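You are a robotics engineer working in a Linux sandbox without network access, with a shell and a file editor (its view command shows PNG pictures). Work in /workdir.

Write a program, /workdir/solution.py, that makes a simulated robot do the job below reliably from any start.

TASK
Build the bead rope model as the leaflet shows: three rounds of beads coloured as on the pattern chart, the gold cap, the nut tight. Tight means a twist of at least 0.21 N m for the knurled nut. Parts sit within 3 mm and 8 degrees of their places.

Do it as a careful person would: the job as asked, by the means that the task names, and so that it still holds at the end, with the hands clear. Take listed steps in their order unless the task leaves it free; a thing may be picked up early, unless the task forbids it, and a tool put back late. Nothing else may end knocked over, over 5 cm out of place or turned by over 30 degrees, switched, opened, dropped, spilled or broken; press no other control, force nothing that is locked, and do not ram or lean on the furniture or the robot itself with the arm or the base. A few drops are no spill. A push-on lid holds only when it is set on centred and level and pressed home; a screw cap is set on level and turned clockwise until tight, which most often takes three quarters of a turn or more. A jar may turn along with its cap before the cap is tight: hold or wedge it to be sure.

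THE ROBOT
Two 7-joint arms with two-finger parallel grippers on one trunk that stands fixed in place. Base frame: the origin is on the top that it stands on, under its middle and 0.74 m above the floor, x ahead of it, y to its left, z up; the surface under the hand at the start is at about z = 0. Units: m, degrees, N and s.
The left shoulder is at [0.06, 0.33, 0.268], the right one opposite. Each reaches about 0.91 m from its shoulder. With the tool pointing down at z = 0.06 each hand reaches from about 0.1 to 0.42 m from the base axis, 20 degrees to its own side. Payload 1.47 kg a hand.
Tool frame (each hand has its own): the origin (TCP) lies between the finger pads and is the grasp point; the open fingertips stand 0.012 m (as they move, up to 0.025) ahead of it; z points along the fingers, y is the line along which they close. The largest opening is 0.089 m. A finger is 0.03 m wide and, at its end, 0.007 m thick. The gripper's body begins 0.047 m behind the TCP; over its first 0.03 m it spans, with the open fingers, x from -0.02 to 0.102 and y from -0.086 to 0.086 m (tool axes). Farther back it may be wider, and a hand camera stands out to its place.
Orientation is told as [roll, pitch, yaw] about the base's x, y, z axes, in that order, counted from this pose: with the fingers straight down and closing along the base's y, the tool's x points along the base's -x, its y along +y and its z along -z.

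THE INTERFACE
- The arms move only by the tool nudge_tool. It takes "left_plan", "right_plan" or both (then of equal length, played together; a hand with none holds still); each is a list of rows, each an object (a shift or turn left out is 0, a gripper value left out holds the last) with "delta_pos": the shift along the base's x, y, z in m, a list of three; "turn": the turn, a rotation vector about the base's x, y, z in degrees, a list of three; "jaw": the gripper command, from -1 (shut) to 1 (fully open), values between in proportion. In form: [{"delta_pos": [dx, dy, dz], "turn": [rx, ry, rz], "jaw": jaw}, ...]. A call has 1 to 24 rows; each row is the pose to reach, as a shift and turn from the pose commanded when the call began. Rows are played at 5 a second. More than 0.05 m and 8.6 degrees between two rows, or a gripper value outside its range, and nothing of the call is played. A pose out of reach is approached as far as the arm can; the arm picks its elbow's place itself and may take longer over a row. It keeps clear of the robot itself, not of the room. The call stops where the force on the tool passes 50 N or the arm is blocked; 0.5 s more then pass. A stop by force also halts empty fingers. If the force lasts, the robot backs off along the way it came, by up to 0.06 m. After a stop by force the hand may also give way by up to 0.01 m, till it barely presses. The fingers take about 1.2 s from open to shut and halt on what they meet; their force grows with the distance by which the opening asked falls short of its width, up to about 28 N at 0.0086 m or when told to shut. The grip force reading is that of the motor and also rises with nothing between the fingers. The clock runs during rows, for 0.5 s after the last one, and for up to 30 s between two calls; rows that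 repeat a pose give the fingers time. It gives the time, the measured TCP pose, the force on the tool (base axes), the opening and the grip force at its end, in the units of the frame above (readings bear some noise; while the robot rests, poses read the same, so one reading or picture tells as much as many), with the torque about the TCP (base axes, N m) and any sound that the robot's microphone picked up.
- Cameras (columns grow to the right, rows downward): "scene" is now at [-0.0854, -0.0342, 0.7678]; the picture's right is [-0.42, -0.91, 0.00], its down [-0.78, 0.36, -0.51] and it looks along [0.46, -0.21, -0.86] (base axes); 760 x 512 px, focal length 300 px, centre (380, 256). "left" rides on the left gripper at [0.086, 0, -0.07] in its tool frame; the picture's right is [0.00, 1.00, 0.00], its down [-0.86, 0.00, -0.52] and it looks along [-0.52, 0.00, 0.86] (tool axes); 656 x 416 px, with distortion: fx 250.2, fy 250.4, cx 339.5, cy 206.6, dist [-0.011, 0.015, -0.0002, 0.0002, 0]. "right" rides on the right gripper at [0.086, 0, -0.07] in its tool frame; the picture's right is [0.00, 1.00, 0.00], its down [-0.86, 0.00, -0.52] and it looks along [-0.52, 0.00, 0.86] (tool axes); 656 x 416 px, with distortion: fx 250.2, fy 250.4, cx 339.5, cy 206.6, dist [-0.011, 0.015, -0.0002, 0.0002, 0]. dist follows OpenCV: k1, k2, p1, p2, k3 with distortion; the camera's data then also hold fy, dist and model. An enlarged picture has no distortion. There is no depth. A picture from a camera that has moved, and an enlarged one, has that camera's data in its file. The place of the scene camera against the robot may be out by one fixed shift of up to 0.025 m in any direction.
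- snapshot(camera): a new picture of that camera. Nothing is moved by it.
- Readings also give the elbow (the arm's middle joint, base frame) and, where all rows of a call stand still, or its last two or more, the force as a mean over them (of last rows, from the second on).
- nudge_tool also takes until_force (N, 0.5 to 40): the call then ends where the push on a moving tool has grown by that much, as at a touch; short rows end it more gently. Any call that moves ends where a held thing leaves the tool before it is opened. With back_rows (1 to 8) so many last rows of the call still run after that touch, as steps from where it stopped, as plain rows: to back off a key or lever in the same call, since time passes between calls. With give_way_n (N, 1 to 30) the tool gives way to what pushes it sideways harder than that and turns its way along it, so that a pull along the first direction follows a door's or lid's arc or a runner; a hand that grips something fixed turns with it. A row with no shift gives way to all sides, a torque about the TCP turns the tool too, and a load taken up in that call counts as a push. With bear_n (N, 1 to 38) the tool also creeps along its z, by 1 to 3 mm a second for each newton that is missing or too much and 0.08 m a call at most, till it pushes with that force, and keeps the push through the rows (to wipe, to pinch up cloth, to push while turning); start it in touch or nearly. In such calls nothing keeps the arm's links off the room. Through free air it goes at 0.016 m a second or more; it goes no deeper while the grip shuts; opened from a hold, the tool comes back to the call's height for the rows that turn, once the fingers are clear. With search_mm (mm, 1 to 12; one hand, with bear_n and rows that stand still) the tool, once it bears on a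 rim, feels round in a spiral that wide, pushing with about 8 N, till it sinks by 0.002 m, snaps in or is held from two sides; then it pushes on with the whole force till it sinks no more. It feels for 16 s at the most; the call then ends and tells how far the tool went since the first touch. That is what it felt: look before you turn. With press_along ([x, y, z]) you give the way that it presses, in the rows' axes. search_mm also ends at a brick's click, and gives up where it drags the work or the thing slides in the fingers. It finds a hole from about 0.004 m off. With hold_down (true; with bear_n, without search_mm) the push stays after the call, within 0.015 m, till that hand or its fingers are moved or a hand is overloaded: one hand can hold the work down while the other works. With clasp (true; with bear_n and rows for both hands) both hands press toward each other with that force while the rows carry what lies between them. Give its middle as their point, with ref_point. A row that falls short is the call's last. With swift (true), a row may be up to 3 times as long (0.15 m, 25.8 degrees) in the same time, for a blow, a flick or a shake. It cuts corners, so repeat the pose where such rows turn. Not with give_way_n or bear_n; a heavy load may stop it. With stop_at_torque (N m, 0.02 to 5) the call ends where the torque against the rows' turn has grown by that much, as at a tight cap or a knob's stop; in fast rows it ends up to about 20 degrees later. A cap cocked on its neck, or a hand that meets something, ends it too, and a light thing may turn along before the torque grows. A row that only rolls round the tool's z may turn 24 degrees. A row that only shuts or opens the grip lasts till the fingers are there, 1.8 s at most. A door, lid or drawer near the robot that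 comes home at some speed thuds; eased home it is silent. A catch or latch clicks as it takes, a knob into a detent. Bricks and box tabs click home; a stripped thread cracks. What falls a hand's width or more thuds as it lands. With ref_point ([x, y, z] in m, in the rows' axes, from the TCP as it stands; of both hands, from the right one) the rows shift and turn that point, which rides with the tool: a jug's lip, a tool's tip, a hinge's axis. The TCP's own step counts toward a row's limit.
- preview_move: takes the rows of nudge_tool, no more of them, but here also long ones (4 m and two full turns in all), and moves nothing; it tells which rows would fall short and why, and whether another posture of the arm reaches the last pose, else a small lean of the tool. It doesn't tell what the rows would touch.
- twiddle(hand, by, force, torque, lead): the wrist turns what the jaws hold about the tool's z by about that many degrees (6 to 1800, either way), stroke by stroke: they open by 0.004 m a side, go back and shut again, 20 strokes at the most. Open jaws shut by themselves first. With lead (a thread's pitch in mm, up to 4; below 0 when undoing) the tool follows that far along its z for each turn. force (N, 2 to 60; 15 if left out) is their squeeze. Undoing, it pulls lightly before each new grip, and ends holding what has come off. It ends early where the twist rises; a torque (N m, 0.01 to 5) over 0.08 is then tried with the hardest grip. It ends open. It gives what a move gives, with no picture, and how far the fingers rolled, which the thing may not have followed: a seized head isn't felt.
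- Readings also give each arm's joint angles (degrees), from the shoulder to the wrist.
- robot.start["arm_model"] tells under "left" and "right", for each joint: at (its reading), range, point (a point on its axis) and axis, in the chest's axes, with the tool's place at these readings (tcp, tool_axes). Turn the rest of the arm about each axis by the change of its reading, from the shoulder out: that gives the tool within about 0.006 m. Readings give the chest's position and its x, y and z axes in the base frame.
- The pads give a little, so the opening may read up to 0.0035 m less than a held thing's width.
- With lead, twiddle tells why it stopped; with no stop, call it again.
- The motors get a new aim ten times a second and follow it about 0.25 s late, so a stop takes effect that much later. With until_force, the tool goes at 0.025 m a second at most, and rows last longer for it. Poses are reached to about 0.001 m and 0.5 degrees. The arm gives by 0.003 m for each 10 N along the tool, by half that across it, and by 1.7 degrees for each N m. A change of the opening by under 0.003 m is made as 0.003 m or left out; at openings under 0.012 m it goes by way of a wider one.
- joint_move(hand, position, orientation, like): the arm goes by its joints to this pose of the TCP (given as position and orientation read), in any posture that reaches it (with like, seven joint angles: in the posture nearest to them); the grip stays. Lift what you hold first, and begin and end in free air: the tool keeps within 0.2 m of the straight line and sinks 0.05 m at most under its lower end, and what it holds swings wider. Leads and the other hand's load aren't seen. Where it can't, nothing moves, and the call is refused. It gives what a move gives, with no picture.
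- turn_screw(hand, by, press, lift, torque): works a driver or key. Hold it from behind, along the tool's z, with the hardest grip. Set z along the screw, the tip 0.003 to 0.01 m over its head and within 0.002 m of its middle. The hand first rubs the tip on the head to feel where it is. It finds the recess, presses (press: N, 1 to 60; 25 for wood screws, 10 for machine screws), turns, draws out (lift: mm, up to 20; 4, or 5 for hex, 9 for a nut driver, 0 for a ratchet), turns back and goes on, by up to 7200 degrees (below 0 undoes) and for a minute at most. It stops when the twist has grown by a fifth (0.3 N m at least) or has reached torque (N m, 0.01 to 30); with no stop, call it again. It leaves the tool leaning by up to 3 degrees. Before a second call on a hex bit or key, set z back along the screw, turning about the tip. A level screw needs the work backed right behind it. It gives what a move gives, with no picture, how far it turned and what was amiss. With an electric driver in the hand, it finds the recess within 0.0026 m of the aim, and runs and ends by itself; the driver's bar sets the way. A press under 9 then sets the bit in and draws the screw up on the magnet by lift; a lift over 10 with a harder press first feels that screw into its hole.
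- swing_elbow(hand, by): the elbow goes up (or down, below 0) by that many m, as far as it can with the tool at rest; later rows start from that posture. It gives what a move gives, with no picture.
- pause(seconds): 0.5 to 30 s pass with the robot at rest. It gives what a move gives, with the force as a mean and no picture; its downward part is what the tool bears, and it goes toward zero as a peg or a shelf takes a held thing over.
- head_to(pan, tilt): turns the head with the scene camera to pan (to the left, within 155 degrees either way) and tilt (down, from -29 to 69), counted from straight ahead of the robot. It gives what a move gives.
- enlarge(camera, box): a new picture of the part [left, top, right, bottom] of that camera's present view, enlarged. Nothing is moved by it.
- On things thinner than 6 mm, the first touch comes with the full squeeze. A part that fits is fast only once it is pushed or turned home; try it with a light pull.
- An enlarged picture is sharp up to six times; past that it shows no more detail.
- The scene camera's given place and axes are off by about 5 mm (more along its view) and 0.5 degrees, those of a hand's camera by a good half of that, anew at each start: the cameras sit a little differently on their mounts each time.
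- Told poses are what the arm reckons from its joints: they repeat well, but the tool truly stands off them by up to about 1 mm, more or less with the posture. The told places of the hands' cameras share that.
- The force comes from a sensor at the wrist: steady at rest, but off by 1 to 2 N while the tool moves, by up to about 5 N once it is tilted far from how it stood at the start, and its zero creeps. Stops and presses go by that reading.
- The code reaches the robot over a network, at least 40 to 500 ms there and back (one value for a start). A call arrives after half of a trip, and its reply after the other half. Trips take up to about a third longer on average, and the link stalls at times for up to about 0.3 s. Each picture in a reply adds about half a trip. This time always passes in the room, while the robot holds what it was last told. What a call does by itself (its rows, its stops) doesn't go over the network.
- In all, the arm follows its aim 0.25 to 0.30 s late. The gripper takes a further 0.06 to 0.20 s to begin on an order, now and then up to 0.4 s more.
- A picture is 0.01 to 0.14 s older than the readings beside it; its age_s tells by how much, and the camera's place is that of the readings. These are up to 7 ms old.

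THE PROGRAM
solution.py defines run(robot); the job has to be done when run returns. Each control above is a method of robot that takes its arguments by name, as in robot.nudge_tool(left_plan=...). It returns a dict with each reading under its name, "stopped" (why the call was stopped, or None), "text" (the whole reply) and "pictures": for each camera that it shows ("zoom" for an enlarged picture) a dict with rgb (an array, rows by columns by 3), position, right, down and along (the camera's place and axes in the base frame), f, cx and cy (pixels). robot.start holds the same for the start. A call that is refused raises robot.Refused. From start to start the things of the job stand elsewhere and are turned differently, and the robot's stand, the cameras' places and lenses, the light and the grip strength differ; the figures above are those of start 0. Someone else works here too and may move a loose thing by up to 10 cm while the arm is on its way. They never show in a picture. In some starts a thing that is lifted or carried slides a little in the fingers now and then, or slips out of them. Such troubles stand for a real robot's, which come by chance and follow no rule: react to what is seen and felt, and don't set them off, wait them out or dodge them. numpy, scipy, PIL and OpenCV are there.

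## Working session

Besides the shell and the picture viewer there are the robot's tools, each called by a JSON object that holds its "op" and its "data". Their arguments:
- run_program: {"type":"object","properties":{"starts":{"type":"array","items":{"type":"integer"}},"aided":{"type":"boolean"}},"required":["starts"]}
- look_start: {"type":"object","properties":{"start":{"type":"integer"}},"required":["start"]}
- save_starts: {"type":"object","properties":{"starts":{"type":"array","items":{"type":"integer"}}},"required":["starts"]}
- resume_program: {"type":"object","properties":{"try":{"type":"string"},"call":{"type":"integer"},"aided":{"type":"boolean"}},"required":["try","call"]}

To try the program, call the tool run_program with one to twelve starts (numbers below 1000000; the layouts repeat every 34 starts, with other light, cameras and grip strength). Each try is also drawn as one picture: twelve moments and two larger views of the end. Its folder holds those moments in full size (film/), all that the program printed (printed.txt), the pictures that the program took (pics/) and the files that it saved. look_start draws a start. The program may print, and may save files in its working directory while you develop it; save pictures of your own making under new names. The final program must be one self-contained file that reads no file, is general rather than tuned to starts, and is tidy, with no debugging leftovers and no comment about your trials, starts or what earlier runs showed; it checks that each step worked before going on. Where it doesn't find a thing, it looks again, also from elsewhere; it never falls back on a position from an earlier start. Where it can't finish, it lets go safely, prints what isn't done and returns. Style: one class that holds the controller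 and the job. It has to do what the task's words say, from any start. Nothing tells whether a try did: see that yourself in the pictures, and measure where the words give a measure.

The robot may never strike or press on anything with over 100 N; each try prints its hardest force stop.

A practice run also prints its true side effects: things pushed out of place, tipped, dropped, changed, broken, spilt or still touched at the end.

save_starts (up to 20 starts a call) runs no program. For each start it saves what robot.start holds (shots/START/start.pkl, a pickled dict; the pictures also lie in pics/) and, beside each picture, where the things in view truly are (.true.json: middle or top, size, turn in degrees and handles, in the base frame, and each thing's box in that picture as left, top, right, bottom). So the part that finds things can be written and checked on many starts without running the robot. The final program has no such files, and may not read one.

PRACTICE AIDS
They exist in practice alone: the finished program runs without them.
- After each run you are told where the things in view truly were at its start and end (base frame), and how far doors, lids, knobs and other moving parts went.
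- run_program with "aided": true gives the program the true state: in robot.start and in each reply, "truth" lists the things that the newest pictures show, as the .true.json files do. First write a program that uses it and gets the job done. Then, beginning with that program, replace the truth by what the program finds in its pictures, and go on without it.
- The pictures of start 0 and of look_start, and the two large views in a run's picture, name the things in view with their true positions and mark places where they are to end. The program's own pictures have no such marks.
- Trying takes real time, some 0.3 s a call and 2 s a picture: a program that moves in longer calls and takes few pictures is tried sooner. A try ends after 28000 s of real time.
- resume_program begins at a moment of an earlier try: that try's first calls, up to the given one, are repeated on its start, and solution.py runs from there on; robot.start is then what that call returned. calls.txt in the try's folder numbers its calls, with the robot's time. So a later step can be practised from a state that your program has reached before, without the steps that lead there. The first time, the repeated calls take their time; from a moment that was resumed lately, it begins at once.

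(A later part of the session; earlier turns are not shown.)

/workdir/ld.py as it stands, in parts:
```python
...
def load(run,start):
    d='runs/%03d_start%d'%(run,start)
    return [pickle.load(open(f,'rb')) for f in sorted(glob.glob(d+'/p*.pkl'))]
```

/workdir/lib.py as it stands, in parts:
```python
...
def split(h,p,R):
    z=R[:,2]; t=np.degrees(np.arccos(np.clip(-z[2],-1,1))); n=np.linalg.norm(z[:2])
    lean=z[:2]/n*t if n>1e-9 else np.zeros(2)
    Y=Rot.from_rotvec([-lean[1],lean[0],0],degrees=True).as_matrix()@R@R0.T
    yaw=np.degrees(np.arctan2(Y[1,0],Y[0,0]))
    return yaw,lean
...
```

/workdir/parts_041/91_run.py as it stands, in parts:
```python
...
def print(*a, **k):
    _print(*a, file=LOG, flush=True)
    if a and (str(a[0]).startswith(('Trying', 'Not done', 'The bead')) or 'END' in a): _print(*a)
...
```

View /workdir/v/a.png

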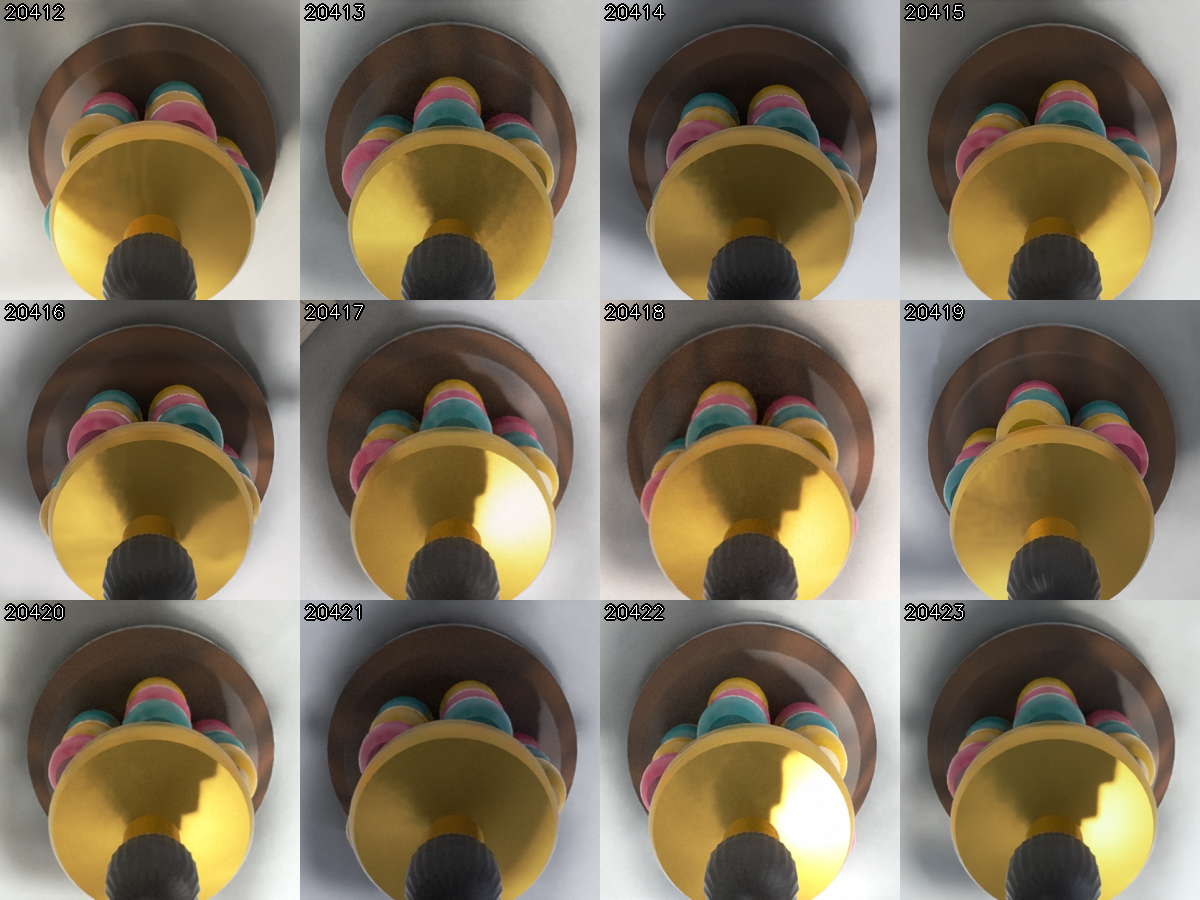

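{"op": "run_program", "data": {"starts": [20424,20425,20426,20427,20428,20429,20430,20431,20432,20433,20466,20500]}}

```text
start 20424: the program ran to its end; ended at 1197 s after 831 calls; force stops 0; side effects: none; picture: runs/044_start20424/film.png
truly, at the start (base frame, m): pin stand middle [0.396, -0.265, 0.068], turned -39.0 degrees; pink model bead middle [0.557, -0.444, 0.011], turned -1.0 degrees; yellow model bead middle [0.459, -0.551, 0.011], turned 99.0 degrees; teal model bead middle [0.646, -0.437, 0.011], turned -108.0 degrees; pink model bead middle [0.227, -0.106, 0.011], turned 118.0 degrees; yellow model bead middle [0.161, -0.06, 0.011], turned 175.0 degrees; teal model bead middle [0.542, -0.645, 0.011], turned -171.0 degrees; teal model bead middle [0.34, -0.092, 0.011], turned -41.0 degrees; pink model bead middle [0.497, -0.375, 0.011], turned -86.0 degrees; yellow model bead middle [0.101, -0.145, 0.011], turned 96.0 degrees; teal model bead middle [0.397, -0.482, 0.011], turned -29.0 degrees; pink model bead middle [0.214, -0.21, 0.011], turned 43.0 degrees; yellow model bead middle [0.308, -0.152, 0.011], turned 89.0 degrees; yellow model bead middle [0.287, -0.394, 0.011], turned 63.0 degrees; teal model bead middle [0.565, -0.323, 0.011], turned 180.0 degrees; pink model bead middle [0.473, -0.484, 0.011], turned -146.0 degrees
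truly, at the end (base frame, m): pin stand middle [0.396, -0.265, 0.068], turned -40.0 degrees; pink model bead middle [0.426, -0.253, 0.059], turned 43.0 degrees; yellow model bead middle [0.401, -0.233, 0.059], turned 149.0 degrees; teal model bead middle [0.37, -0.245, 0.059], turned -72.0 degrees; pink model bead middle [0.365, -0.276, 0.059], turned 72.0 degrees; teal model bead middle [0.365, -0.277, 0.081], turned -129.0 degrees; teal model bead middle [0.39, -0.298, 0.037], turned -48.0 degrees; pink model bead middle [0.421, -0.285, 0.037], turned -58.0 degrees; yellow model bead middle [0.37, -0.244, 0.081], turned 159.0 degrees; teal model bead middle [0.422, -0.287, 0.059], turned 36.0 degrees; pink model bead middle [0.401, -0.233, 0.081], turned -67.0 degrees; yellow model bead middle [0.364, -0.276, 0.037], turned 44.0 degrees; yellow model bead middle [0.427, -0.253, 0.037], turned 92.0 degrees; teal model bead middle [0.401, -0.232, 0.037], turned -169.0 degrees; pink model bead middle [0.371, -0.244, 0.037], turned -103.0 degrees; yellow model bead middle [0.421, -0.286, 0.081], turned 175.0 degrees
The bead rope model is built and its nut is tight: it bore 0.53 N m.

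start 20425: the program ran to its end; ended at 1186 s after 866 calls; force stops 0; side effects: none; picture: runs/044_start20425/film.png
truly, at the start (base frame, m): pin stand middle [0.509, -0.205, 0.068], turned 128.0 degrees; pink model bead middle [0.323, -0.393, 0.011], turned 21.0 degrees; yellow model bead middle [0.557, -0.499, 0.011], turned -31.0 degrees; teal model bead middle [0.714, -0.443, 0.011], turned 22.0 degrees; pink model bead middle [0.225, -0.331, 0.011], turned 9.0 degrees; yellow model bead middle [0.113, 0.083, 0.011], turned 139.0 degrees; teal model bead middle [0.616, -0.534, 0.011], turned -37.0 degrees; teal model bead middle [0.242, -0.182, 0.011], turned 99.0 degrees; pink model bead middle [0.309, -0.203, 0.011], turned 11.0 degrees; yellow model bead middle [0.114, -0.044, 0.011], turned 1.0 degrees; teal model bead middle [0.418, -0.036, 0.011], turned -52.0 degrees; pink model bead middle [0.116, -0.218, 0.011], turned -75.0 degrees; yellow model bead middle [0.761, -0.479, 0.011], turned -165.0 degrees; yellow model bead middle [0.537, -0.358, 0.011], turned -26.0 degrees; teal model bead middle [0.628, -0.397, 0.011], turned -115.0 degrees; pink model bead middle [0.71, -0.58, 0.011], turned -41.0 degrees
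truly, at the end (base frame, m): pin stand middle [0.509, -0.205, 0.068], turned 128.0 degrees; pink model bead middle [0.475, -0.209, 0.059], turned 44.0 degrees; yellow model bead middle [0.475, -0.209, 0.037], turned 14.0 degrees; teal model bead middle [0.476, -0.21, 0.081], turned 104.0 degrees; pink model bead middle [0.521, -0.174, 0.081], turned 49.0 degrees; yellow model bead middle [0.529, -0.23, 0.081], turned 73.0 degrees; teal model bead middle [0.541, -0.2, 0.081], turned -3.0 degrees; teal model bead middle [0.488, -0.179, 0.059], turned 94.0 degrees; pink model bead middle [0.488, -0.179, 0.037], turned 13.0 degrees; yellow model bead middle [0.496, -0.235, 0.059], turned -95.0 degrees; teal model bead middle [0.521, -0.174, 0.037], turned -79.0 degrees; pink model bead middle [0.496, -0.236, 0.081], turned -134.0 degrees; yellow model bead middle [0.488, -0.18, 0.081], turned 154.0 degrees; yellow model bead middle [0.541, -0.201, 0.037], turned -53.0 degrees; teal model bead middle [0.529, -0.23, 0.059], turned -74.0 degrees; pink model bead middle [0.541, -0.2, 0.059], turned -80.0 degrees
Trying again: a part slipped out of the fingers
The bead rope model is built and its nut is tight: it bore 0.33 N m.

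start 20426: the program ran to its end; ended at 2199 s after 1490 calls; force stops 0; side effects: none; picture: runs/044_start20426/film.png
truly, at the start (base frame, m): pin stand middle [0.445, -0.137, 0.068], turned 153.0 degrees; pink model bead middle [0.443, -0.343, 0.011], turned -123.0 degrees; yellow model bead middle [0.382, -0.279, 0.011], turned -44.0 degrees; teal model bead middle [0.602, -0.365, 0.011], turned 23.0 degrees; pink model bead middle [0.105, 0.143, 0.011], turned -24.0 degrees; yellow model bead middle [0.185, -0.127, 0.011], turned 119.0 degrees; teal model bead middle [0.554, -0.205, 0.011], turned -76.0 degrees; teal model bead middle [0.474, -0.39, 0.011], turned 112.0 degrees; pink model bead middle [0.579, -0.308, 0.011], turned -4.0 degrees; yellow model bead middle [0.168, -0.031, 0.011], turned -155.0 degrees; teal model bead middle [0.34, -0.014, 0.011], turned -100.0 degrees; pink model bead middle [0.128, 0.016, 0.011], turned -177.0 degrees; yellow model bead middle [0.339, -0.232, 0.011], turned 5.0 degrees; yellow model bead middle [0.426, -0.462, 0.011], turned 147.0 degrees; teal model bead middle [0.307, -0.346, 0.011], turned -13.0 degrees; pink model bead middle [0.391, -0.521, 0.011], turned -108.0 degrees
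truly, at the end (base frame, m): pin stand middle [0.445, -0.137, 0.068], turned 153.0 degrees; pink model bead middle [0.443, -0.105, 0.037], turned -100.0 degrees; yellow model bead middle [0.476, -0.151, 0.037], turned -16.0 degrees; teal model bead middle [0.475, -0.151, 0.081], turned 7.0 degrees; pink model bead middle [0.472, -0.118, 0.081], turned -36.0 degrees; yellow model bead middle [0.474, -0.118, 0.059], turned 92.0 degrees; teal model bead middle [0.473, -0.118, 0.037], turned -36.0 degrees; teal model bead middle [0.416, -0.122, 0.081], turned 167.0 degrees; pink model bead middle [0.448, -0.17, 0.037], turned 31.0 degrees; yellow model bead middle [0.418, -0.155, 0.059], turned 157.0 degrees; teal model bead middle [0.417, -0.155, 0.037], turned -117.0 degrees; pink model bead middle [0.474, -0.151, 0.059], turned -179.0 degrees; yellow model bead middle [0.416, -0.122, 0.037], turned 39.0 degrees; yellow model bead middle [0.447, -0.17, 0.081], turned -163.0 degrees; teal model bead middle [0.444, -0.105, 0.059], turned 19.0 degrees; pink model bead middle [0.416, -0.122, 0.059], turned -41.0 degrees
Trying again: a part slipped out of the fingers
Trying again: no nut part was found within reach
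Trying again: no nut part was found within reach
Trying again: no nut part was found within reach
Trying again: no nut part was found within reach
Trying again: no nut part was found within reach
Not done: the nut on the rod, the nut tight

start 20427: the program ran to its end; ended at 1277 s after 793 calls; force stops 0; side effects: none; picture: runs/044_start20427/film.png
truly, at the start (base frame, m): pin stand middle [0.504, -0.269, 0.068], turned -129.0 degrees; pink model bead middle [0.455, -0.44, 0.011], turned 180.0 degrees; yellow model bead middle [0.359, -0.506, 0.011], turned -153.0 degrees; teal model bead middle [0.626, -0.357, 0.011], turned -14.0 degrees; pink model bead middle [0.23, 0.103, 0.011], turned 61.0 degrees; yellow model bead middle [0.215, -0.094, 0.011], turned 43.0 degrees; teal model bead middle [0.398, -0.418, 0.011], turned 58.0 degrees; teal model bead middle [0.51, -0.493, 0.011], turned -169.0 degrees; pink model bead middle [0.238, -0.331, 0.011], turned -21.0 degrees; yellow model bead middle [0.423, -0.357, 0.011], turned 165.0 degrees; teal model bead middle [0.277, 0.061, 0.011], turned 31.0 degrees; pink model bead middle [0.123, -0.12, 0.011], turned -157.0 degrees; yellow model bead middle [0.62, -0.2, 0.011], turned 174.0 degrees; yellow model bead middle [0.594, -0.421, 0.011], turned -93.0 degrees; teal model bead middle [0.358, -0.189, 0.011], turned 162.0 degrees; pink model bead middle [0.286, -0.16, 0.011], turned -36.0 degrees
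truly, at the end (base frame, m): pin stand middle [0.504, -0.269, 0.068], turned -129.0 degrees; yellow model bead middle [0.524, -0.244, 0.059], turned -106.0 degrees; teal model bead middle [0.524, -0.244, 0.037], turned 17.0 degrees; pink model bead middle [0.47, -0.264, 0.059], turned -1.0 degrees; teal model bead middle [0.492, -0.238, 0.059], turned 84.0 degrees; teal model bead middle [0.471, -0.265, 0.081], turned -133.0 degrees; yellow model bead middle [0.471, -0.264, 0.037], turned 173.0 degrees; pink model bead middle [0.524, -0.243, 0.081], turned 165.0 degrees; yellow model bead middle [0.482, -0.296, 0.059], turned 171.0 degrees; yellow model bead middle [0.536, -0.274, 0.037], turned -75.0 degrees; teal model bead middle [0.482, -0.296, 0.037], turned 165.0 degrees; pink model bead middle [0.492, -0.238, 0.037], turned -33.0 degrees; yellow model bead middle [0.491, -0.239, 0.081], turned 73.0 degrees; teal model bead middle [0.515, -0.299, 0.059], turned 55.0 degrees; pink model bead middle [0.536, -0.274, 0.059], turned -20.0 degrees; gold end cap middle [0.503, -0.269, 0.109], turned -143.0 degrees
The bead rope model is built and its nut is tight: it bore 0.49 N m.

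start 20428: the program ran to its end; ended at 1981 s after 1289 calls; force stops 0; side effects: none; picture: runs/044_start20428/film.png
truly, at the start (base frame, m): pin stand middle [0.403, -0.148, 0.068], turned -45.0 degrees; pink model bead middle [0.295, -0.109, 0.011], turned 52.0 degrees; yellow model bead middle [0.491, -0.273, 0.011], turned -75.0 degrees; teal model bead middle [0.529, -0.374, 0.011], turned 110.0 degrees; pink model bead middle [0.159, -0.207, 0.011], turned 52.0 degrees; yellow model bead middle [0.324, -0.236, 0.011], turned -98.0 degrees; teal model bead middle [0.544, -0.185, 0.011], turned -86.0 degrees; teal model bead middle [0.39, -0.538, 0.011], turned -114.0 degrees; pink model bead middle [0.333, -0.338, 0.011], turned -168.0 degrees; yellow model bead middle [0.377, 0.003, 0.011], turned 175.0 degrees; teal model bead middle [0.057, -0.052, 0.011], turned -25.0 degrees; pink model bead middle [0.197, 0.159, 0.011], turned -36.0 degrees; yellow model bead middle [0.591, -0.257, 0.011], turned -35.0 degrees; yellow model bead middle [0.538, -0.49, 0.011], turned -165.0 degrees; teal model bead middle [0.295, 0.098, 0.011], turned 45.0 degrees; pink model bead middle [0.448, -0.436, 0.011], turned 83.0 degrees
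truly, at the end (base frame, m): pin stand middle [0.403, -0.148, 0.068], turned -45.0 degrees; pink model bead middle [0.379, -0.125, 0.037], turned 69.0 degrees; yellow model bead middle [0.435, -0.14, 0.037], turned -40.0 degrees; teal model bead middle [0.395, -0.179, 0.037], turned 156.0 degrees; yellow model bead middle [0.372, -0.156, 0.037], turned -86.0 degrees; teal model bead middle [0.412, -0.116, 0.037], turned -59.0 degrees; teal model bead middle [0.371, -0.156, 0.081], turned -52.0 degrees; pink model bead middle [0.426, -0.171, 0.037], turned -106.0 degrees; yellow model bead middle [0.411, -0.117, 0.059], turned 168.0 degrees; teal model bead middle [0.435, -0.139, 0.081], turned 43.0 degrees; pink model bead middle [0.372, -0.156, 0.059], turned -72.0 degrees; yellow model bead middle [0.394, -0.179, 0.059], turned 16.0 degrees; yellow model bead middle [0.426, -0.171, 0.081], turned -80.0 degrees; teal model bead middle [0.427, -0.171, 0.059], turned 23.0 degrees; pink model bead middle [0.434, -0.14, 0.059], turned 138.0 degrees; yellow model bead middle [0.379, -0.124, 0.081], turned -111.0 degrees
The bead rope model is built and its nut is tight: it bore 0.55 N m.

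start 20429: the program ran to its end; ended at 1497 s after 803 calls; force stops 0; side effects: none; picture: runs/044_start20429/film.png
truly, at the start (base frame, m): pin stand middle [0.518, -0.221, 0.068], turned 51.0 degrees; pink model bead middle [0.392, -0.341, 0.011], turned 33.0 degrees; yellow model bead middle [0.526, -0.405, 0.011], turned -27.0 degrees; teal model bead middle [0.48, -0.632, 0.011], turned -123.0 degrees; pink model bead middle [0.297, -0.257, 0.011], turned -161.0 degrees; yellow model bead middle [0.451, -0.121, 0.011], turned -91.0 degrees; teal model bead middle [0.523, -0.497, 0.011], turned -99.0 degrees; teal model bead middle [0.34, -0.378, 0.011], turned -140.0 degrees; pink model bead middle [0.605, -0.545, 0.011], turned 133.0 degrees; yellow model bead middle [0.221, -0.08, 0.011], turned -55.0 degrees; teal model bead middle [0.221, 0.124, 0.011], turned -146.0 degrees; pink model bead middle [0.29, -0.115, 0.011], turned -120.0 degrees; yellow model bead middle [0.6, -0.464, 0.011], turned 31.0 degrees; yellow model bead middle [0.619, -0.407, 0.011], turned 21.0 degrees; teal model bead middle [0.592, -0.331, 0.011], turned 131.0 degrees; pink model bead middle [0.378, -0.234, 0.011], turned -129.0 degrees
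truly, at the end (base frame, m): pin stand middle [0.518, -0.221, 0.068], turned 51.0 degrees; pink model bead middle [0.506, -0.191, 0.037], turned 64.0 degrees; yellow model bead middle [0.55, -0.227, 0.037], turned 15.0 degrees; teal model bead middle [0.506, -0.191, 0.059], turned -49.0 degrees; pink model bead middle [0.485, -0.217, 0.059], turned -155.0 degrees; yellow model bead middle [0.485, -0.216, 0.037], turned -86.0 degrees; teal model bead middle [0.529, -0.252, 0.059], turned -53.0 degrees; teal model bead middle [0.497, -0.247, 0.037], turned -110.0 degrees; pink model bead middle [0.538, -0.196, 0.081], turned 166.0 degrees; yellow model bead middle [0.53, -0.252, 0.081], turned -89.0 degrees; teal model bead middle [0.55, -0.227, 0.081], turned 126.0 degrees; pink model bead middle [0.55, -0.226, 0.059], turned -119.0 degrees; yellow model bead middle [0.497, -0.248, 0.059], turned 78.0 degrees; yellow model bead middle [0.539, -0.195, 0.059], turned 74.0 degrees; teal model bead middle [0.538, -0.195, 0.037], turned 173.0 degrees; pink model bead middle [0.529, -0.253, 0.037], turned -117.0 degrees
Trying again: a part slipped out of the fingers
The bead rope model is built and its nut is tight: it bore 0.41 N m.

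start 20430: the program ran to its end; ended at 1127 s after 780 calls; force stops 0; side effects: none; picture: runs/044_start20430/film.png
truly, at the start (base frame, m): pin stand middle [0.476, -0.248, 0.068], turned 42.0 degrees; pink model bead middle [0.516, -0.134, 0.011], turned -56.0 degrees; yellow model bead middle [0.492, -0.462, 0.011], turned -45.0 degrees; teal model bead middle [0.413, -0.562, 0.011], turned 34.0 degrees; pink model bead middle [0.339, -0.206, 0.011], turned 1.0 degrees; yellow model bead middle [0.243, -0.364, 0.011], turned -161.0 degrees; teal model bead middle [0.566, -0.558, 0.011], turned -51.0 degrees; teal model bead middle [0.371, -0.299, 0.011], turned -87.0 degrees; pink model bead middle [0.585, -0.493, 0.011], turned 18.0 degrees; yellow model bead middle [0.441, -0.126, 0.011], turned -86.0 degrees; teal model bead middle [0.207, -0.286, 0.011], turned 92.0 degrees; pink model bead middle [0.379, 0.014, 0.011], turned -150.0 degrees; yellow model bead middle [0.629, -0.435, 0.011], turned -95.0 degrees; yellow model bead middle [0.298, -0.505, 0.011], turned -117.0 degrees; teal model bead middle [0.635, -0.306, 0.011], turned 135.0 degrees; pink model bead middle [0.557, -0.327, 0.011], turned 68.0 degrees
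truly, at the end (base frame, m): pin stand middle [0.476, -0.248, 0.068], turned 42.0 degrees; pink model bead middle [0.446, -0.238, 0.059], turned -70.0 degrees; yellow model bead middle [0.5, -0.226, 0.059], turned -9.0 degrees; teal model bead middle [0.469, -0.216, 0.059], turned 84.0 degrees; pink model bead middle [0.47, -0.216, 0.037], turned -11.0 degrees; yellow model bead middle [0.469, -0.215, 0.081], turned -56.0 degrees; teal model bead middle [0.445, -0.238, 0.081], turned 1.0 degrees; teal model bead middle [0.451, -0.27, 0.037], turned -70.0 degrees; pink model bead middle [0.5, -0.225, 0.081], turned 71.0 degrees; yellow model bead middle [0.446, -0.238, 0.037], turned -85.0 degrees; teal model bead middle [0.508, -0.258, 0.081], turned 82.0 degrees; pink model bead middle [0.453, -0.27, 0.081], turned 174.0 degrees; yellow model bead middle [0.451, -0.27, 0.059], turned -78.0 degrees; teal model bead middle [0.482, -0.28, 0.059], turned 156.0 degrees; pink model bead middle [0.483, -0.28, 0.037], turned 80.0 degrees; yellow model bead middle [0.508, -0.257, 0.037], turned 31.0 degrees
The bead rope model is built and its nut is tight: it bore 0.43 N m.

start 20431: the program ran to its end; ended at 1191 s after 769 calls; force stops 0; side effects: none; picture: runs/044_start20431/film.png
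truly, at the start (base frame, m): pin stand middle [0.434, -0.185, 0.068], turned -140.0 degrees; pink model bead middle [0.642, -0.348, 0.011], turned -129.0 degrees; yellow model bead middle [0.531, -0.295, 0.011], turned 11.0 degrees; teal model bead middle [0.595, -0.507, 0.011], turned 39.0 degrees; pink model bead middle [0.294, -0.143, 0.011], turned 19.0 degrees; yellow model bead middle [0.492, -0.085, 0.011], turned -89.0 degrees; teal model bead middle [0.61, -0.297, 0.011], turned -90.0 degrees; teal model bead middle [0.393, -0.446, 0.011], turned -163.0 degrees; pink model bead middle [0.425, -0.4, 0.011], turned 80.0 degrees; yellow model bead middle [0.299, -0.342, 0.011], turned -161.0 degrees; teal model bead middle [0.268, 0.003, 0.011], turned -152.0 degrees; pink model bead middle [0.566, -0.154, 0.011], turned 107.0 degrees; yellow model bead middle [0.498, -0.478, 0.011], turned 61.0 degrees; yellow model bead middle [0.562, -0.42, 0.011], turned -140.0 degrees; teal model bead middle [0.239, -0.271, 0.011], turned 45.0 degrees; pink model bead middle [0.712, -0.428, 0.011], turned 127.0 degrees
truly, at the end (base frame, m): pin stand middle [0.434, -0.185, 0.068], turned -140.0 degrees; pink model bead middle [0.428, -0.153, 0.081], turned -86.0 degrees; yellow model bead middle [0.408, -0.206, 0.037], turned 22.0 degrees; teal model bead middle [0.408, -0.207, 0.081], turned 64.0 degrees; pink model bead middle [0.403, -0.174, 0.037], turned 15.0 degrees; yellow model bead middle [0.403, -0.174, 0.081], turned -90.0 degrees; teal model bead middle [0.428, -0.152, 0.037], turned -55.0 degrees; teal model bead middle [0.403, -0.174, 0.059], turned -99.0 degrees; pink model bead middle [0.459, -0.165, 0.059], turned 114.0 degrees; yellow model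 bead middle [0.428, -0.153, 0.059], turned -120.0 degrees; teal model bead middle [0.438, -0.218, 0.037], turned -170.0 degrees; pink model bead middle [0.408, -0.206, 0.059], turned 109.0 degrees; yellow model bead middle [0.464, -0.196, 0.081], turned 138.0 degrees; yellow model bead middle [0.44, -0.217, 0.059], turned -93.0 degrees; teal model bead middle [0.458, -0.164, 0.081], turned 61.0 degrees; pink model bead middle [0.439, -0.218, 0.081], turned 169.0 degrees
The bead rope model is built and its nut is tight: it bore 0.54 N m.

start 20432: the program ran to its end; ended at 1157 s after 803 calls; force stops 0; side effects: none; picture: runs/044_start20432/film.png
truly, at the start (base frame, m): pin stand middle [0.474, -0.295, 0.068], turned 15.0 degrees; pink model bead middle [0.331, -0.214, 0.011], turned 175.0 degrees; yellow model bead middle [0.741, -0.382, 0.011], turned 157.0 degrees; teal model bead middle [0.637, -0.247, 0.011], turned -118.0 degrees; pink model bead middle [0.387, -0.089, 0.011], turned 38.0 degrees; yellow model bead middle [0.096, -0.101, 0.011], turned 56.0 degrees; teal model bead middle [0.636, -0.448, 0.011], turned -28.0 degrees; teal model bead middle [0.571, -0.504, 0.011], turned -127.0 degrees; pink model bead middle [0.157, -0.189, 0.011], turned 132.0 degrees; yellow model bead middle [0.565, -0.152, 0.011], turned -42.0 degrees; teal model bead middle [0.294, -0.12, 0.011], turned -7.0 degrees; pink model bead middle [0.372, -0.429, 0.011], turned 70.0 degrees; yellow model bead middle [0.525, -0.544, 0.011], turned 132.0 degrees; yellow model bead middle [0.305, -0.449, 0.011], turned 133.0 degrees; teal model bead middle [0.689, -0.199, 0.011], turned -158.0 degrees; pink model bead middle [0.217, -0.219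, 0.011], turned 19.0 degrees
truly, at the end (base frame, m): pin stand middle [0.474, -0.295, 0.068], turned 15.0 degrees; pink model bead middle [0.497, -0.318, 0.037], turned 172.0 degrees; yellow model bead middle [0.498, -0.318, 0.081], turned -160.0 degrees; teal model bead middle [0.465, -0.326, 0.037], turned -93.0 degrees; pink model bead middle [0.443, -0.303, 0.059], turned -12.0 degrees; yellow model bead middle [0.452, -0.272, 0.081], turned -18.0 degrees; teal model bead middle [0.45, -0.272, 0.059], turned -3.0 degrees; teal model bead middle [0.443, -0.304, 0.081], turned -101.0 degrees; pink model bead middle [0.466, -0.328, 0.081], turned 76.0 degrees; yellow model bead middle [0.443, -0.304, 0.037], turned -75.0 degrees; teal model bead middle [0.497, -0.318, 0.059], turned -12.0 degrees; pink model bead middle [0.451, -0.272, 0.037], turned 117.0 degrees; yellow model bead middle [0.466, -0.326, 0.059], turned -171.0 degrees; yellow model bead middle [0.482, -0.264, 0.059], turned -172.0 degrees; teal model bead middle [0.506, -0.287, 0.081], turned 88.0 degrees; pink model bead middle [0.483, -0.264, 0.081], turned -127.0 degrees
The bead rope model is built and its nut is tight: it bore 0.37 N m.

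start 20433: the program ran to its end; ended at 1124 s after 746 calls; force stops 0; side effects: none; picture: runs/044_start20433/film.png
truly, at the start (base frame, m): pin stand middle [0.478, -0.224, 0.068], turned -42.0 degrees; pink model bead middle [0.636, -0.481, 0.011], turned -142.0 degrees; yellow model bead middle [0.621, -0.548, 0.011], turned -131.0 degrees; teal model bead middle [0.541, -0.369, 0.011], turned -135.0 degrees; pink model bead middle [0.33, -0.249, 0.011], turned 91.0 degrees; yellow model bead middle [0.515, -0.445, 0.011], turned -38.0 degrees; teal model bead middle [0.407, -0.533, 0.011], turned 20.0 degrees; teal model bead middle [0.413, -0.14, 0.011], turned -130.0 degrees; pink model bead middle [0.639, -0.251, 0.011], turned 160.0 degrees; yellow model bead middle [0.351, 0.048, 0.011], turned -30.0 degrees; teal model bead middle [0.368, -0.402, 0.011], turned 167.0 degrees; pink model bead middle [0.265, -0.188, 0.011], turned 74.0 degrees; yellow model bead middle [0.605, -0.297, 0.011], turned 160.0 degrees; yellow model bead middle [0.379, -0.328, 0.011], turned -140.0 degrees; teal model bead middle [0.308, -0.065, 0.011], turned 138.0 degrees; pink model bead middle [0.437, -0.384, 0.011], turned 87.0 degrees
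truly, at the end (base frame, m): pin stand middle [0.478, -0.224, 0.068], turned -42.0 degrees; pink model bead middle [0.47, -0.257, 0.081], turned -110.0 degrees; yellow model bead middle [0.453, -0.203, 0.081], turned -93.0 degrees; teal model bead middle [0.471, -0.257, 0.037], turned -111.0 degrees; pink model bead middle [0.502, -0.246, 0.037], turned 112.0 degrees; yellow model bead middle [0.484, -0.193, 0.059], turned 1.0 degrees; teal model bead middle [0.453, -0.203, 0.059], turned 62.0 degrees; teal model bead middle [0.484, -0.192, 0.037], turned -152.0 degrees; pink model bead middle [0.508, -0.214, 0.059], turned 167.0 degrees; yellow model bead middle [0.501, -0.247, 0.081], turned -60.0 degrees; teal model bead middle [0.501, -0.247, 0.059], turned -156.0 degrees; pink model bead middle [0.484, -0.192, 0.081], turned 52.0 degrees; yellow model bead middle [0.446, -0.233, 0.037], turned 172.0 degrees; yellow model bead middle [0.51, -0.215, 0.037], turned -112.0 degrees; teal model bead middle [0.446, -0.235, 0.081], turned 105.0 degrees; pink model bead middle [0.454, -0.202, 0.037], turned 107.0 degrees
The bead rope model is built and its nut is tight: it bore 0.41 N m.

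start 20466: the program ran to its end; ended at 1065 s after 775 calls; force stops 0; side effects: none; picture: runs/044_start20466/film.png
truly, at the start (base frame, m): pin stand middle [0.474, -0.295, 0.068], turned 15.0 degrees; pink model bead middle [0.331, -0.214, 0.011], turned 175.0 degrees; yellow model bead middle [0.741, -0.382, 0.011], turned 157.0 degrees; teal model bead middle [0.637, -0.247, 0.011], turned -118.0 degrees; pink model bead middle [0.387, -0.089, 0.011], turned 38.0 degrees; yellow model bead middle [0.096, -0.101, 0.011], turned 56.0 degrees; teal model bead middle [0.636, -0.448, 0.011], turned -28.0 degrees; teal model bead middle [0.571, -0.504, 0.011], turned -127.0 degrees; pink model bead middle [0.157, -0.189, 0.011], turned 132.0 degrees; yellow model bead middle [0.565, -0.152, 0.011], turned -42.0 degrees; teal model bead middle [0.294, -0.12, 0.011], turned -7.0 degrees; pink model bead middle [0.372, -0.429, 0.011], turned 70.0 degrees; yellow model bead middle [0.525, -0.544, 0.011], turned 132.0 degrees; yellow model bead middle [0.305, -0.449, 0.011], turned 133.0 degrees; teal model bead middle [0.689, -0.199, 0.011], turned -158.0 degrees; pink model bead middle [0.217, -0.219, 0.011], turned 19.0 degrees
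truly, at the end (base frame, m): pin stand middle [0.474, -0.295, 0.068], turned 15.0 degrees; pink model bead middle [0.498, -0.318, 0.037], turned 175.0 degrees; yellow model bead middle [0.497, -0.319, 0.081], turned -157.0 degrees; teal model bead middle [0.465, -0.327, 0.037], turned -97.0 degrees; pink model bead middle [0.443, -0.303, 0.059], turned 12.0 degrees; yellow model bead middle [0.451, -0.271, 0.081], turned -20.0 degrees; teal model bead middle [0.451, -0.273, 0.059], turned -2.0 degrees; teal model bead middle [0.442, -0.304, 0.081], turned -120.0 degrees; pink model bead middle [0.465, -0.328, 0.081], turned 92.0 degrees; yellow model bead middle [0.443, -0.303, 0.037], turned -71.0 degrees; teal model bead middle [0.497, -0.318, 0.059], turned -14.0 degrees; pink model bead middle [0.451, -0.272, 0.037], turned 97.0 degrees; yellow model bead middle [0.466, -0.326, 0.059], turned -179.0 degrees; yellow model bead middle [0.483, -0.263, 0.059], turned -177.0 degrees; teal model bead middle [0.505, -0.287, 0.081], turned 74.0 degrees; pink model bead middle [0.482, -0.263, 0.081], turned -139.0 degrees
The bead rope model is built and its nut is tight: it bore 0.36 N m.

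start 20500: the program ran to its end; ended at 1392 s after 780 calls; force stops 0; side effects: none; picture: runs/044_start20500/film.png
truly, at the start (base frame, m): pin stand middle [0.474, -0.295, 0.068], turned 15.0 degrees; pink model bead middle [0.331, -0.214, 0.011], turned 175.0 degrees; yellow model bead middle [0.741, -0.382, 0.011], turned 157.0 degrees; teal model bead middle [0.637, -0.247, 0.011], turned -118.0 degrees; pink model bead middle [0.387, -0.089, 0.011], turned 38.0 degrees; yellow model bead middle [0.096, -0.101, 0.011], turned 56.0 degrees; teal model bead middle [0.636, -0.448, 0.011], turned -28.0 degrees; teal model bead middle [0.571, -0.504, 0.011], turned -127.0 degrees; pink model bead middle [0.157, -0.189, 0.011], turned 132.0 degrees; yellow model bead middle [0.565, -0.152, 0.011], turned -42.0 degrees; teal model bead middle [0.294, -0.12, 0.011], turned -7.0 degrees; pink model bead middle [0.372, -0.429, 0.011], turned 70.0 degrees; yellow model bead middle [0.525, -0.544, 0.011], turned 132.0 degrees; yellow model bead middle [0.305, -0.449, 0.011], turned 133.0 degrees; teal model bead middle [0.689, -0.199, 0.011], turned -158.0 degrees; pink model bead middle [0.217, -0.219, 0.011], turned 19.0 degrees
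truly, at the end (base frame, m): pin stand middle [0.474, -0.295, 0.068], turned 15.0 degrees; pink model bead middle [0.498, -0.319, 0.037], turned 172.0 degrees; yellow model bead middle [0.498, -0.318, 0.081], turned -156.0 degrees; teal model bead middle [0.466, -0.326, 0.037], turned -97.0 degrees; pink model bead middle [0.442, -0.304, 0.059], turned -11.0 degrees; yellow model bead middle [0.451, -0.272, 0.081], turned -17.0 degrees; teal model bead middle [0.45, -0.272, 0.059], turned 0.0 degrees; teal model bead middle [0.443, -0.304, 0.081], turned -103.0 degrees; yellow model bead middle [0.442, -0.304, 0.037], turned -73.0 degrees; teal model bead middle [0.498, -0.318, 0.059], turned -16.0 degrees; pink model bead middle [0.451, -0.272, 0.037], turned 117.0 degrees; yellow model bead middle [0.505, -0.286, 0.037], turned -178.0 degrees; teal model bead middle [0.506, -0.287, 0.081], turned 84.0 degrees; pink model bead middle [0.482, -0.263, 0.081], turned -126.0 degrees; yellow model bead middle [0.482, -0.263, 0.059], turned 174.0 degrees; teal model bead middle [0.483, -0.264, 0.037], turned 39.0 degrees
The bead rope model is built and its nut is tight: it bore 0.42 N m.
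```

View /workdir/runs/044_start20426/film.png

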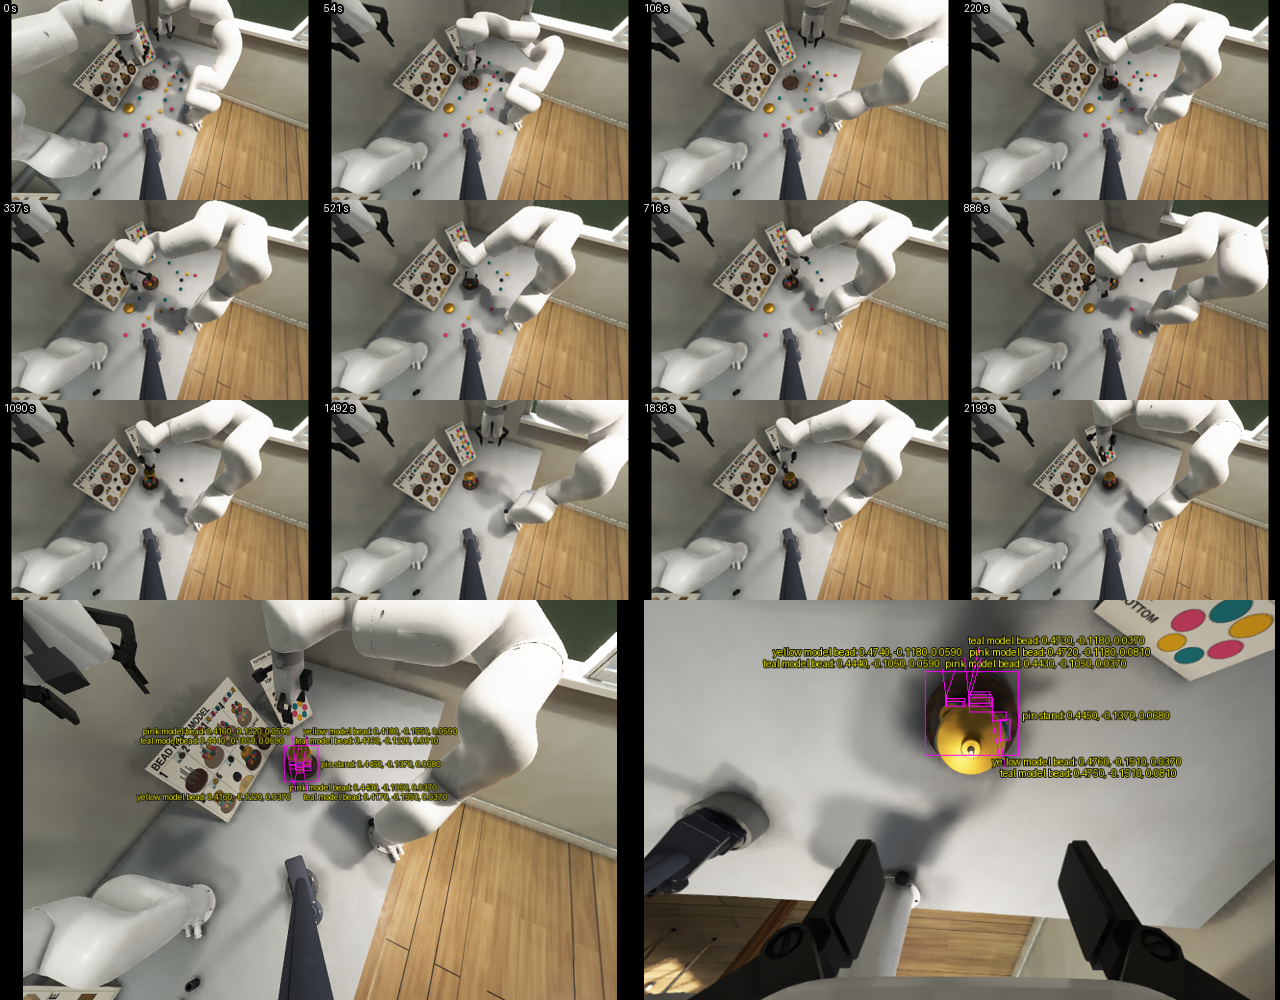

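```bash
cd /workdir && cat > t54.py <<'E'
import json,glob,numpy as np,sys
d='runs/'+sys.argv[1]; lo=int(sys.argv[2]); hi=int(sys.argv[3])
out=[]
for f in sorted(glob.glob(d+'/pics/*.json'), key=lambda s:int(s.split('/')[-1].split('_')[0])):
    n=f.split('/')[-1]; k=int(n.split('_')[0])
    if lo<=k<=hi:
        j=json.load(open(f)); p=j['position']
        if p[2]>0.4 and 'right' in n:
            if out and out[-1].endswith('~'): continue
            out.append('%d~'%k)
        else: out.append('%d%s(%d,%d,%d)'%(k,n.split('_')[1][0],*(np.array(p)*100)))
print(' '.join(out))
E
python3 t54.py 044_start20426 600 1100; echo; python3 t54.py 044_start20428 0 1400 | sed 's/[0-9]*z([^)]*) //g'
```

```text
600z(33,-7,20) 608z(33,-7,24) 611r(69,-37,25) 615r(69,-37,15) 617z(69,-37,15) 626z(55,-19,25) 634z(55,-19,20) 642z(55,-19,24) 647r(5,-9,28) 650r(-1,-21,19) 652z(-1,-21,19) 670r(56,-29,26) 673r(56,-29,15) 675z(56,-29,15) 684z(44,0,25) 689z(43,-1,20) 698z(43,-1,24) 701r(32,-5,22) 704r(24,-13,12) 706z(24,-13,12) 721r(42,-36,26) 724r(42,-36,15) 726z(42,-36,15) 735z(35,-22,25) 741z(35,-22,20) 747z(35,-22,24) 753r(34,15,25) 756r(33,15,17) 758z(33,15,17) 767z(48,-21,27) 775z(48,-21,25) 785z(48,-21,26) 790r(47,-39,25) 793r(47,-39,15) 795z(47,-39,15) 804r(47,-16,26) 809~ 827r(39,-20,36) 829r(47,-21,36) 831r(53,-14,36) 833r(49,-6,36) 835r(41,-5,36) 837r(36,-12,36) 842~ 879r(59,-17,37) 881r(66,-12,36) 883r(73,-15,37) 885r(74,-24,36) 887r(67,-29,36) 889r(60,-25,36) 896r(42,-2,37) 898r(51,-1,37) 900r(54,6,36) 902r(49,13,37) 905r(40,12,36) 907r(37,3,37) 914r(36,-12,27) 916z(36,-12,27) 920r(41,-5,26) 922z(41,-5,26) 926r(50,-6,26) 928z(49,-6,26) 930r(50,-6,27) 936~ 953r(39,-20,36) 956r(47,-21,36) 958r(53,-14,36) 960r(49,-6,36) 962r(41,-5,37) 964r(36,-12,36) 969~ 1006r(59,-17,36) 1008r(66,-12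,36) 1010r(73,-15,36) 1012r(74,-24,36) 1014r(67,-29,36) 1016r(60,-25,36) 1023r(42,-2,36) 1025r(51,-1,36) 1027r(54,6,36) 1029r(49,13,36) 1031r(40,11,36) 1033r(37,3,36) 1040r(35,-12,26) 1042z(35,-12,26) 1046r(41,-5,26) 1048z(41,-5,26) 1052r(49,-6,26) 1054z(49,-6,26) 1056r(49,-6,26) 1063~ 1080r(39,-20,37) 1082r(47,-21,36) 1084r(53,-14,36) 1086r(49,-6,36) 1088r(41,-5,36) 1090r(36,-12,36) 1095~

0l(37,-6,31) 0s(-8,-2,76) 0r(33,-48,38) 4~ 21r(32,-11,26) 31r(43,-6,26) 38r(48,-17,27) 47r(37,-22,27) 60r(33,-42,25) 63r(33,-43,15) 102r(60,-11,25) 105r(60,-11,15) 140r(23,-21,25) 143r(23,-21,15) 178r(57,-30,26) 182r(57,-30,15) 212r(26,-2,25) 215r(26,-2,15) 249r(44,-41,26) 252r(44,-41,15) 285r(37,5,25) 289r(37,5,15) 319r(38,9,25) 322r(38,9,15) 355r(38,-37,25) 358r(38,-37,15) 365r(12,9,25) 368r(12,9,15) 403r(51,-52,23) 406r(51,-52,13) 412r(51,-50,25) 415r(51,-50,15) 445r(12,5,25) 448r(12,5,15) 482r(52,-31,25) 485r(52,-31,15) 518r(48,-56,26) 521r(48,-56,15) 551r(20,0,24) 554r(10,-5,14) 585r(34,-45,25) 588r(34,-45,15) 624r(12,-13,22) 627r(12,-13,12) 644r(28,16,25) 647r(28,16,15) 674r(37,-14,24) 677r(30,-18,14) 709r(29,-3,22) 712r(22,-12,12) 728r(27,0,25) 731r(27,0,15) 761r(37,-23,26) 767r(45,-21,27) 774r(48,-14,26) 799r(30,6,25) 802r(30,6,17) 828r(52,-30,25) 831r(52,-30,15) 867r(60,-37,26) 870r(60,-37,15) 900r(60,-37,26) 903r(60,-37,15) 935r(60,-38,26) 938r(60,-37,15) 971r(60,-37,25) 974r(60,-37,15) 1007r(60,-37,26) 1010r(60,-37,15) 1045r(60,-37,25) 1048r(60,-37,15) 1078r(60,-37,25) 1081r(60,-38,15) 1111r(60,-37,25) 1114r(60,-37,15) 1148r(60,-37,26) 1151r(60,-37,15) 1184r(60,-37,25) 1187r(60,-37,15) 1222r(60,-37,25) 1226r(60,-37,15) 1261r(60,-37,25) 1264r(60,-37,15) 1359r(47,-10,26)
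```

```bash
cd /workdir && python3 t54.py 044_start20428 820 945; python3 t54.py 044_start20428 1220 1400; python3 - <<'E'
import glob,numpy as np,cv2
from PIL import Image
fs=sorted(glob.glob('runs/044_start20428/pics/*_zoom.png'),key=lambda s:int(s.split('/')[-1].split('_')[0]))
fs=[f for f in fs if 825<int(f.split('/')[-1].split('_')[0])<960 or 1220<int(f.split('/')[-1].split('_')[0])<1300]
ims=[]
for f in fs[:15]:
    im=cv2.resize(np.array(Image.open(f).convert('RGB')),(420,266),interpolation=cv2.INTER_AREA); im=np.uint8(255*(im/255)**0.7).copy()
    cv2.putText(im,f.split('/')[-1][:4],(4,18),0,0.6,(255,0,0),2); ims.append(im)
while len(ims)%3: ims.append(ims[0]*0)
Image.fromarray(np.vstack([np.hstack(ims[i:i+3]) for i in range(0,len(ims),3)])).save('v/a.png')
E
```

```text
825z(44,-22,26) 828r(52,-30,25) 831r(52,-30,15) 833z(52,-30,15) 842z(36,-7,25) 850z(36,-7,24) 867r(60,-37,26) 870r(60,-37,15) 872z(60,-37,15) 881z(36,-7,25) 886z(36,-7,23) 900r(60,-37,26) 903r(60,-37,15) 905z(60,-37,15) 914z(41,-6,25) 922z(41,-6,23) 935r(60,-38,26) 938r(60,-37,15) 940z(60,-37,15)
1222r(60,-37,25) 1226r(60,-37,15) 1228z(60,-37,15) 1237z(46,-8,25) 1245z(45,-8,23) 1261r(60,-37,25) 1264r(60,-37,15) 1266z(60,-37,15) 1275z(36,-7,25) 1283z(36,-7,23) 1291z(47,-10,26) 1296z(32,-11,26) 1312z(34,-21,26) 1320z(32,-11,26) 1334z(44,-7,26) 1339z(32,-11,26) 1356z(47,-10,26) 1359r(47,-10,26)
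```

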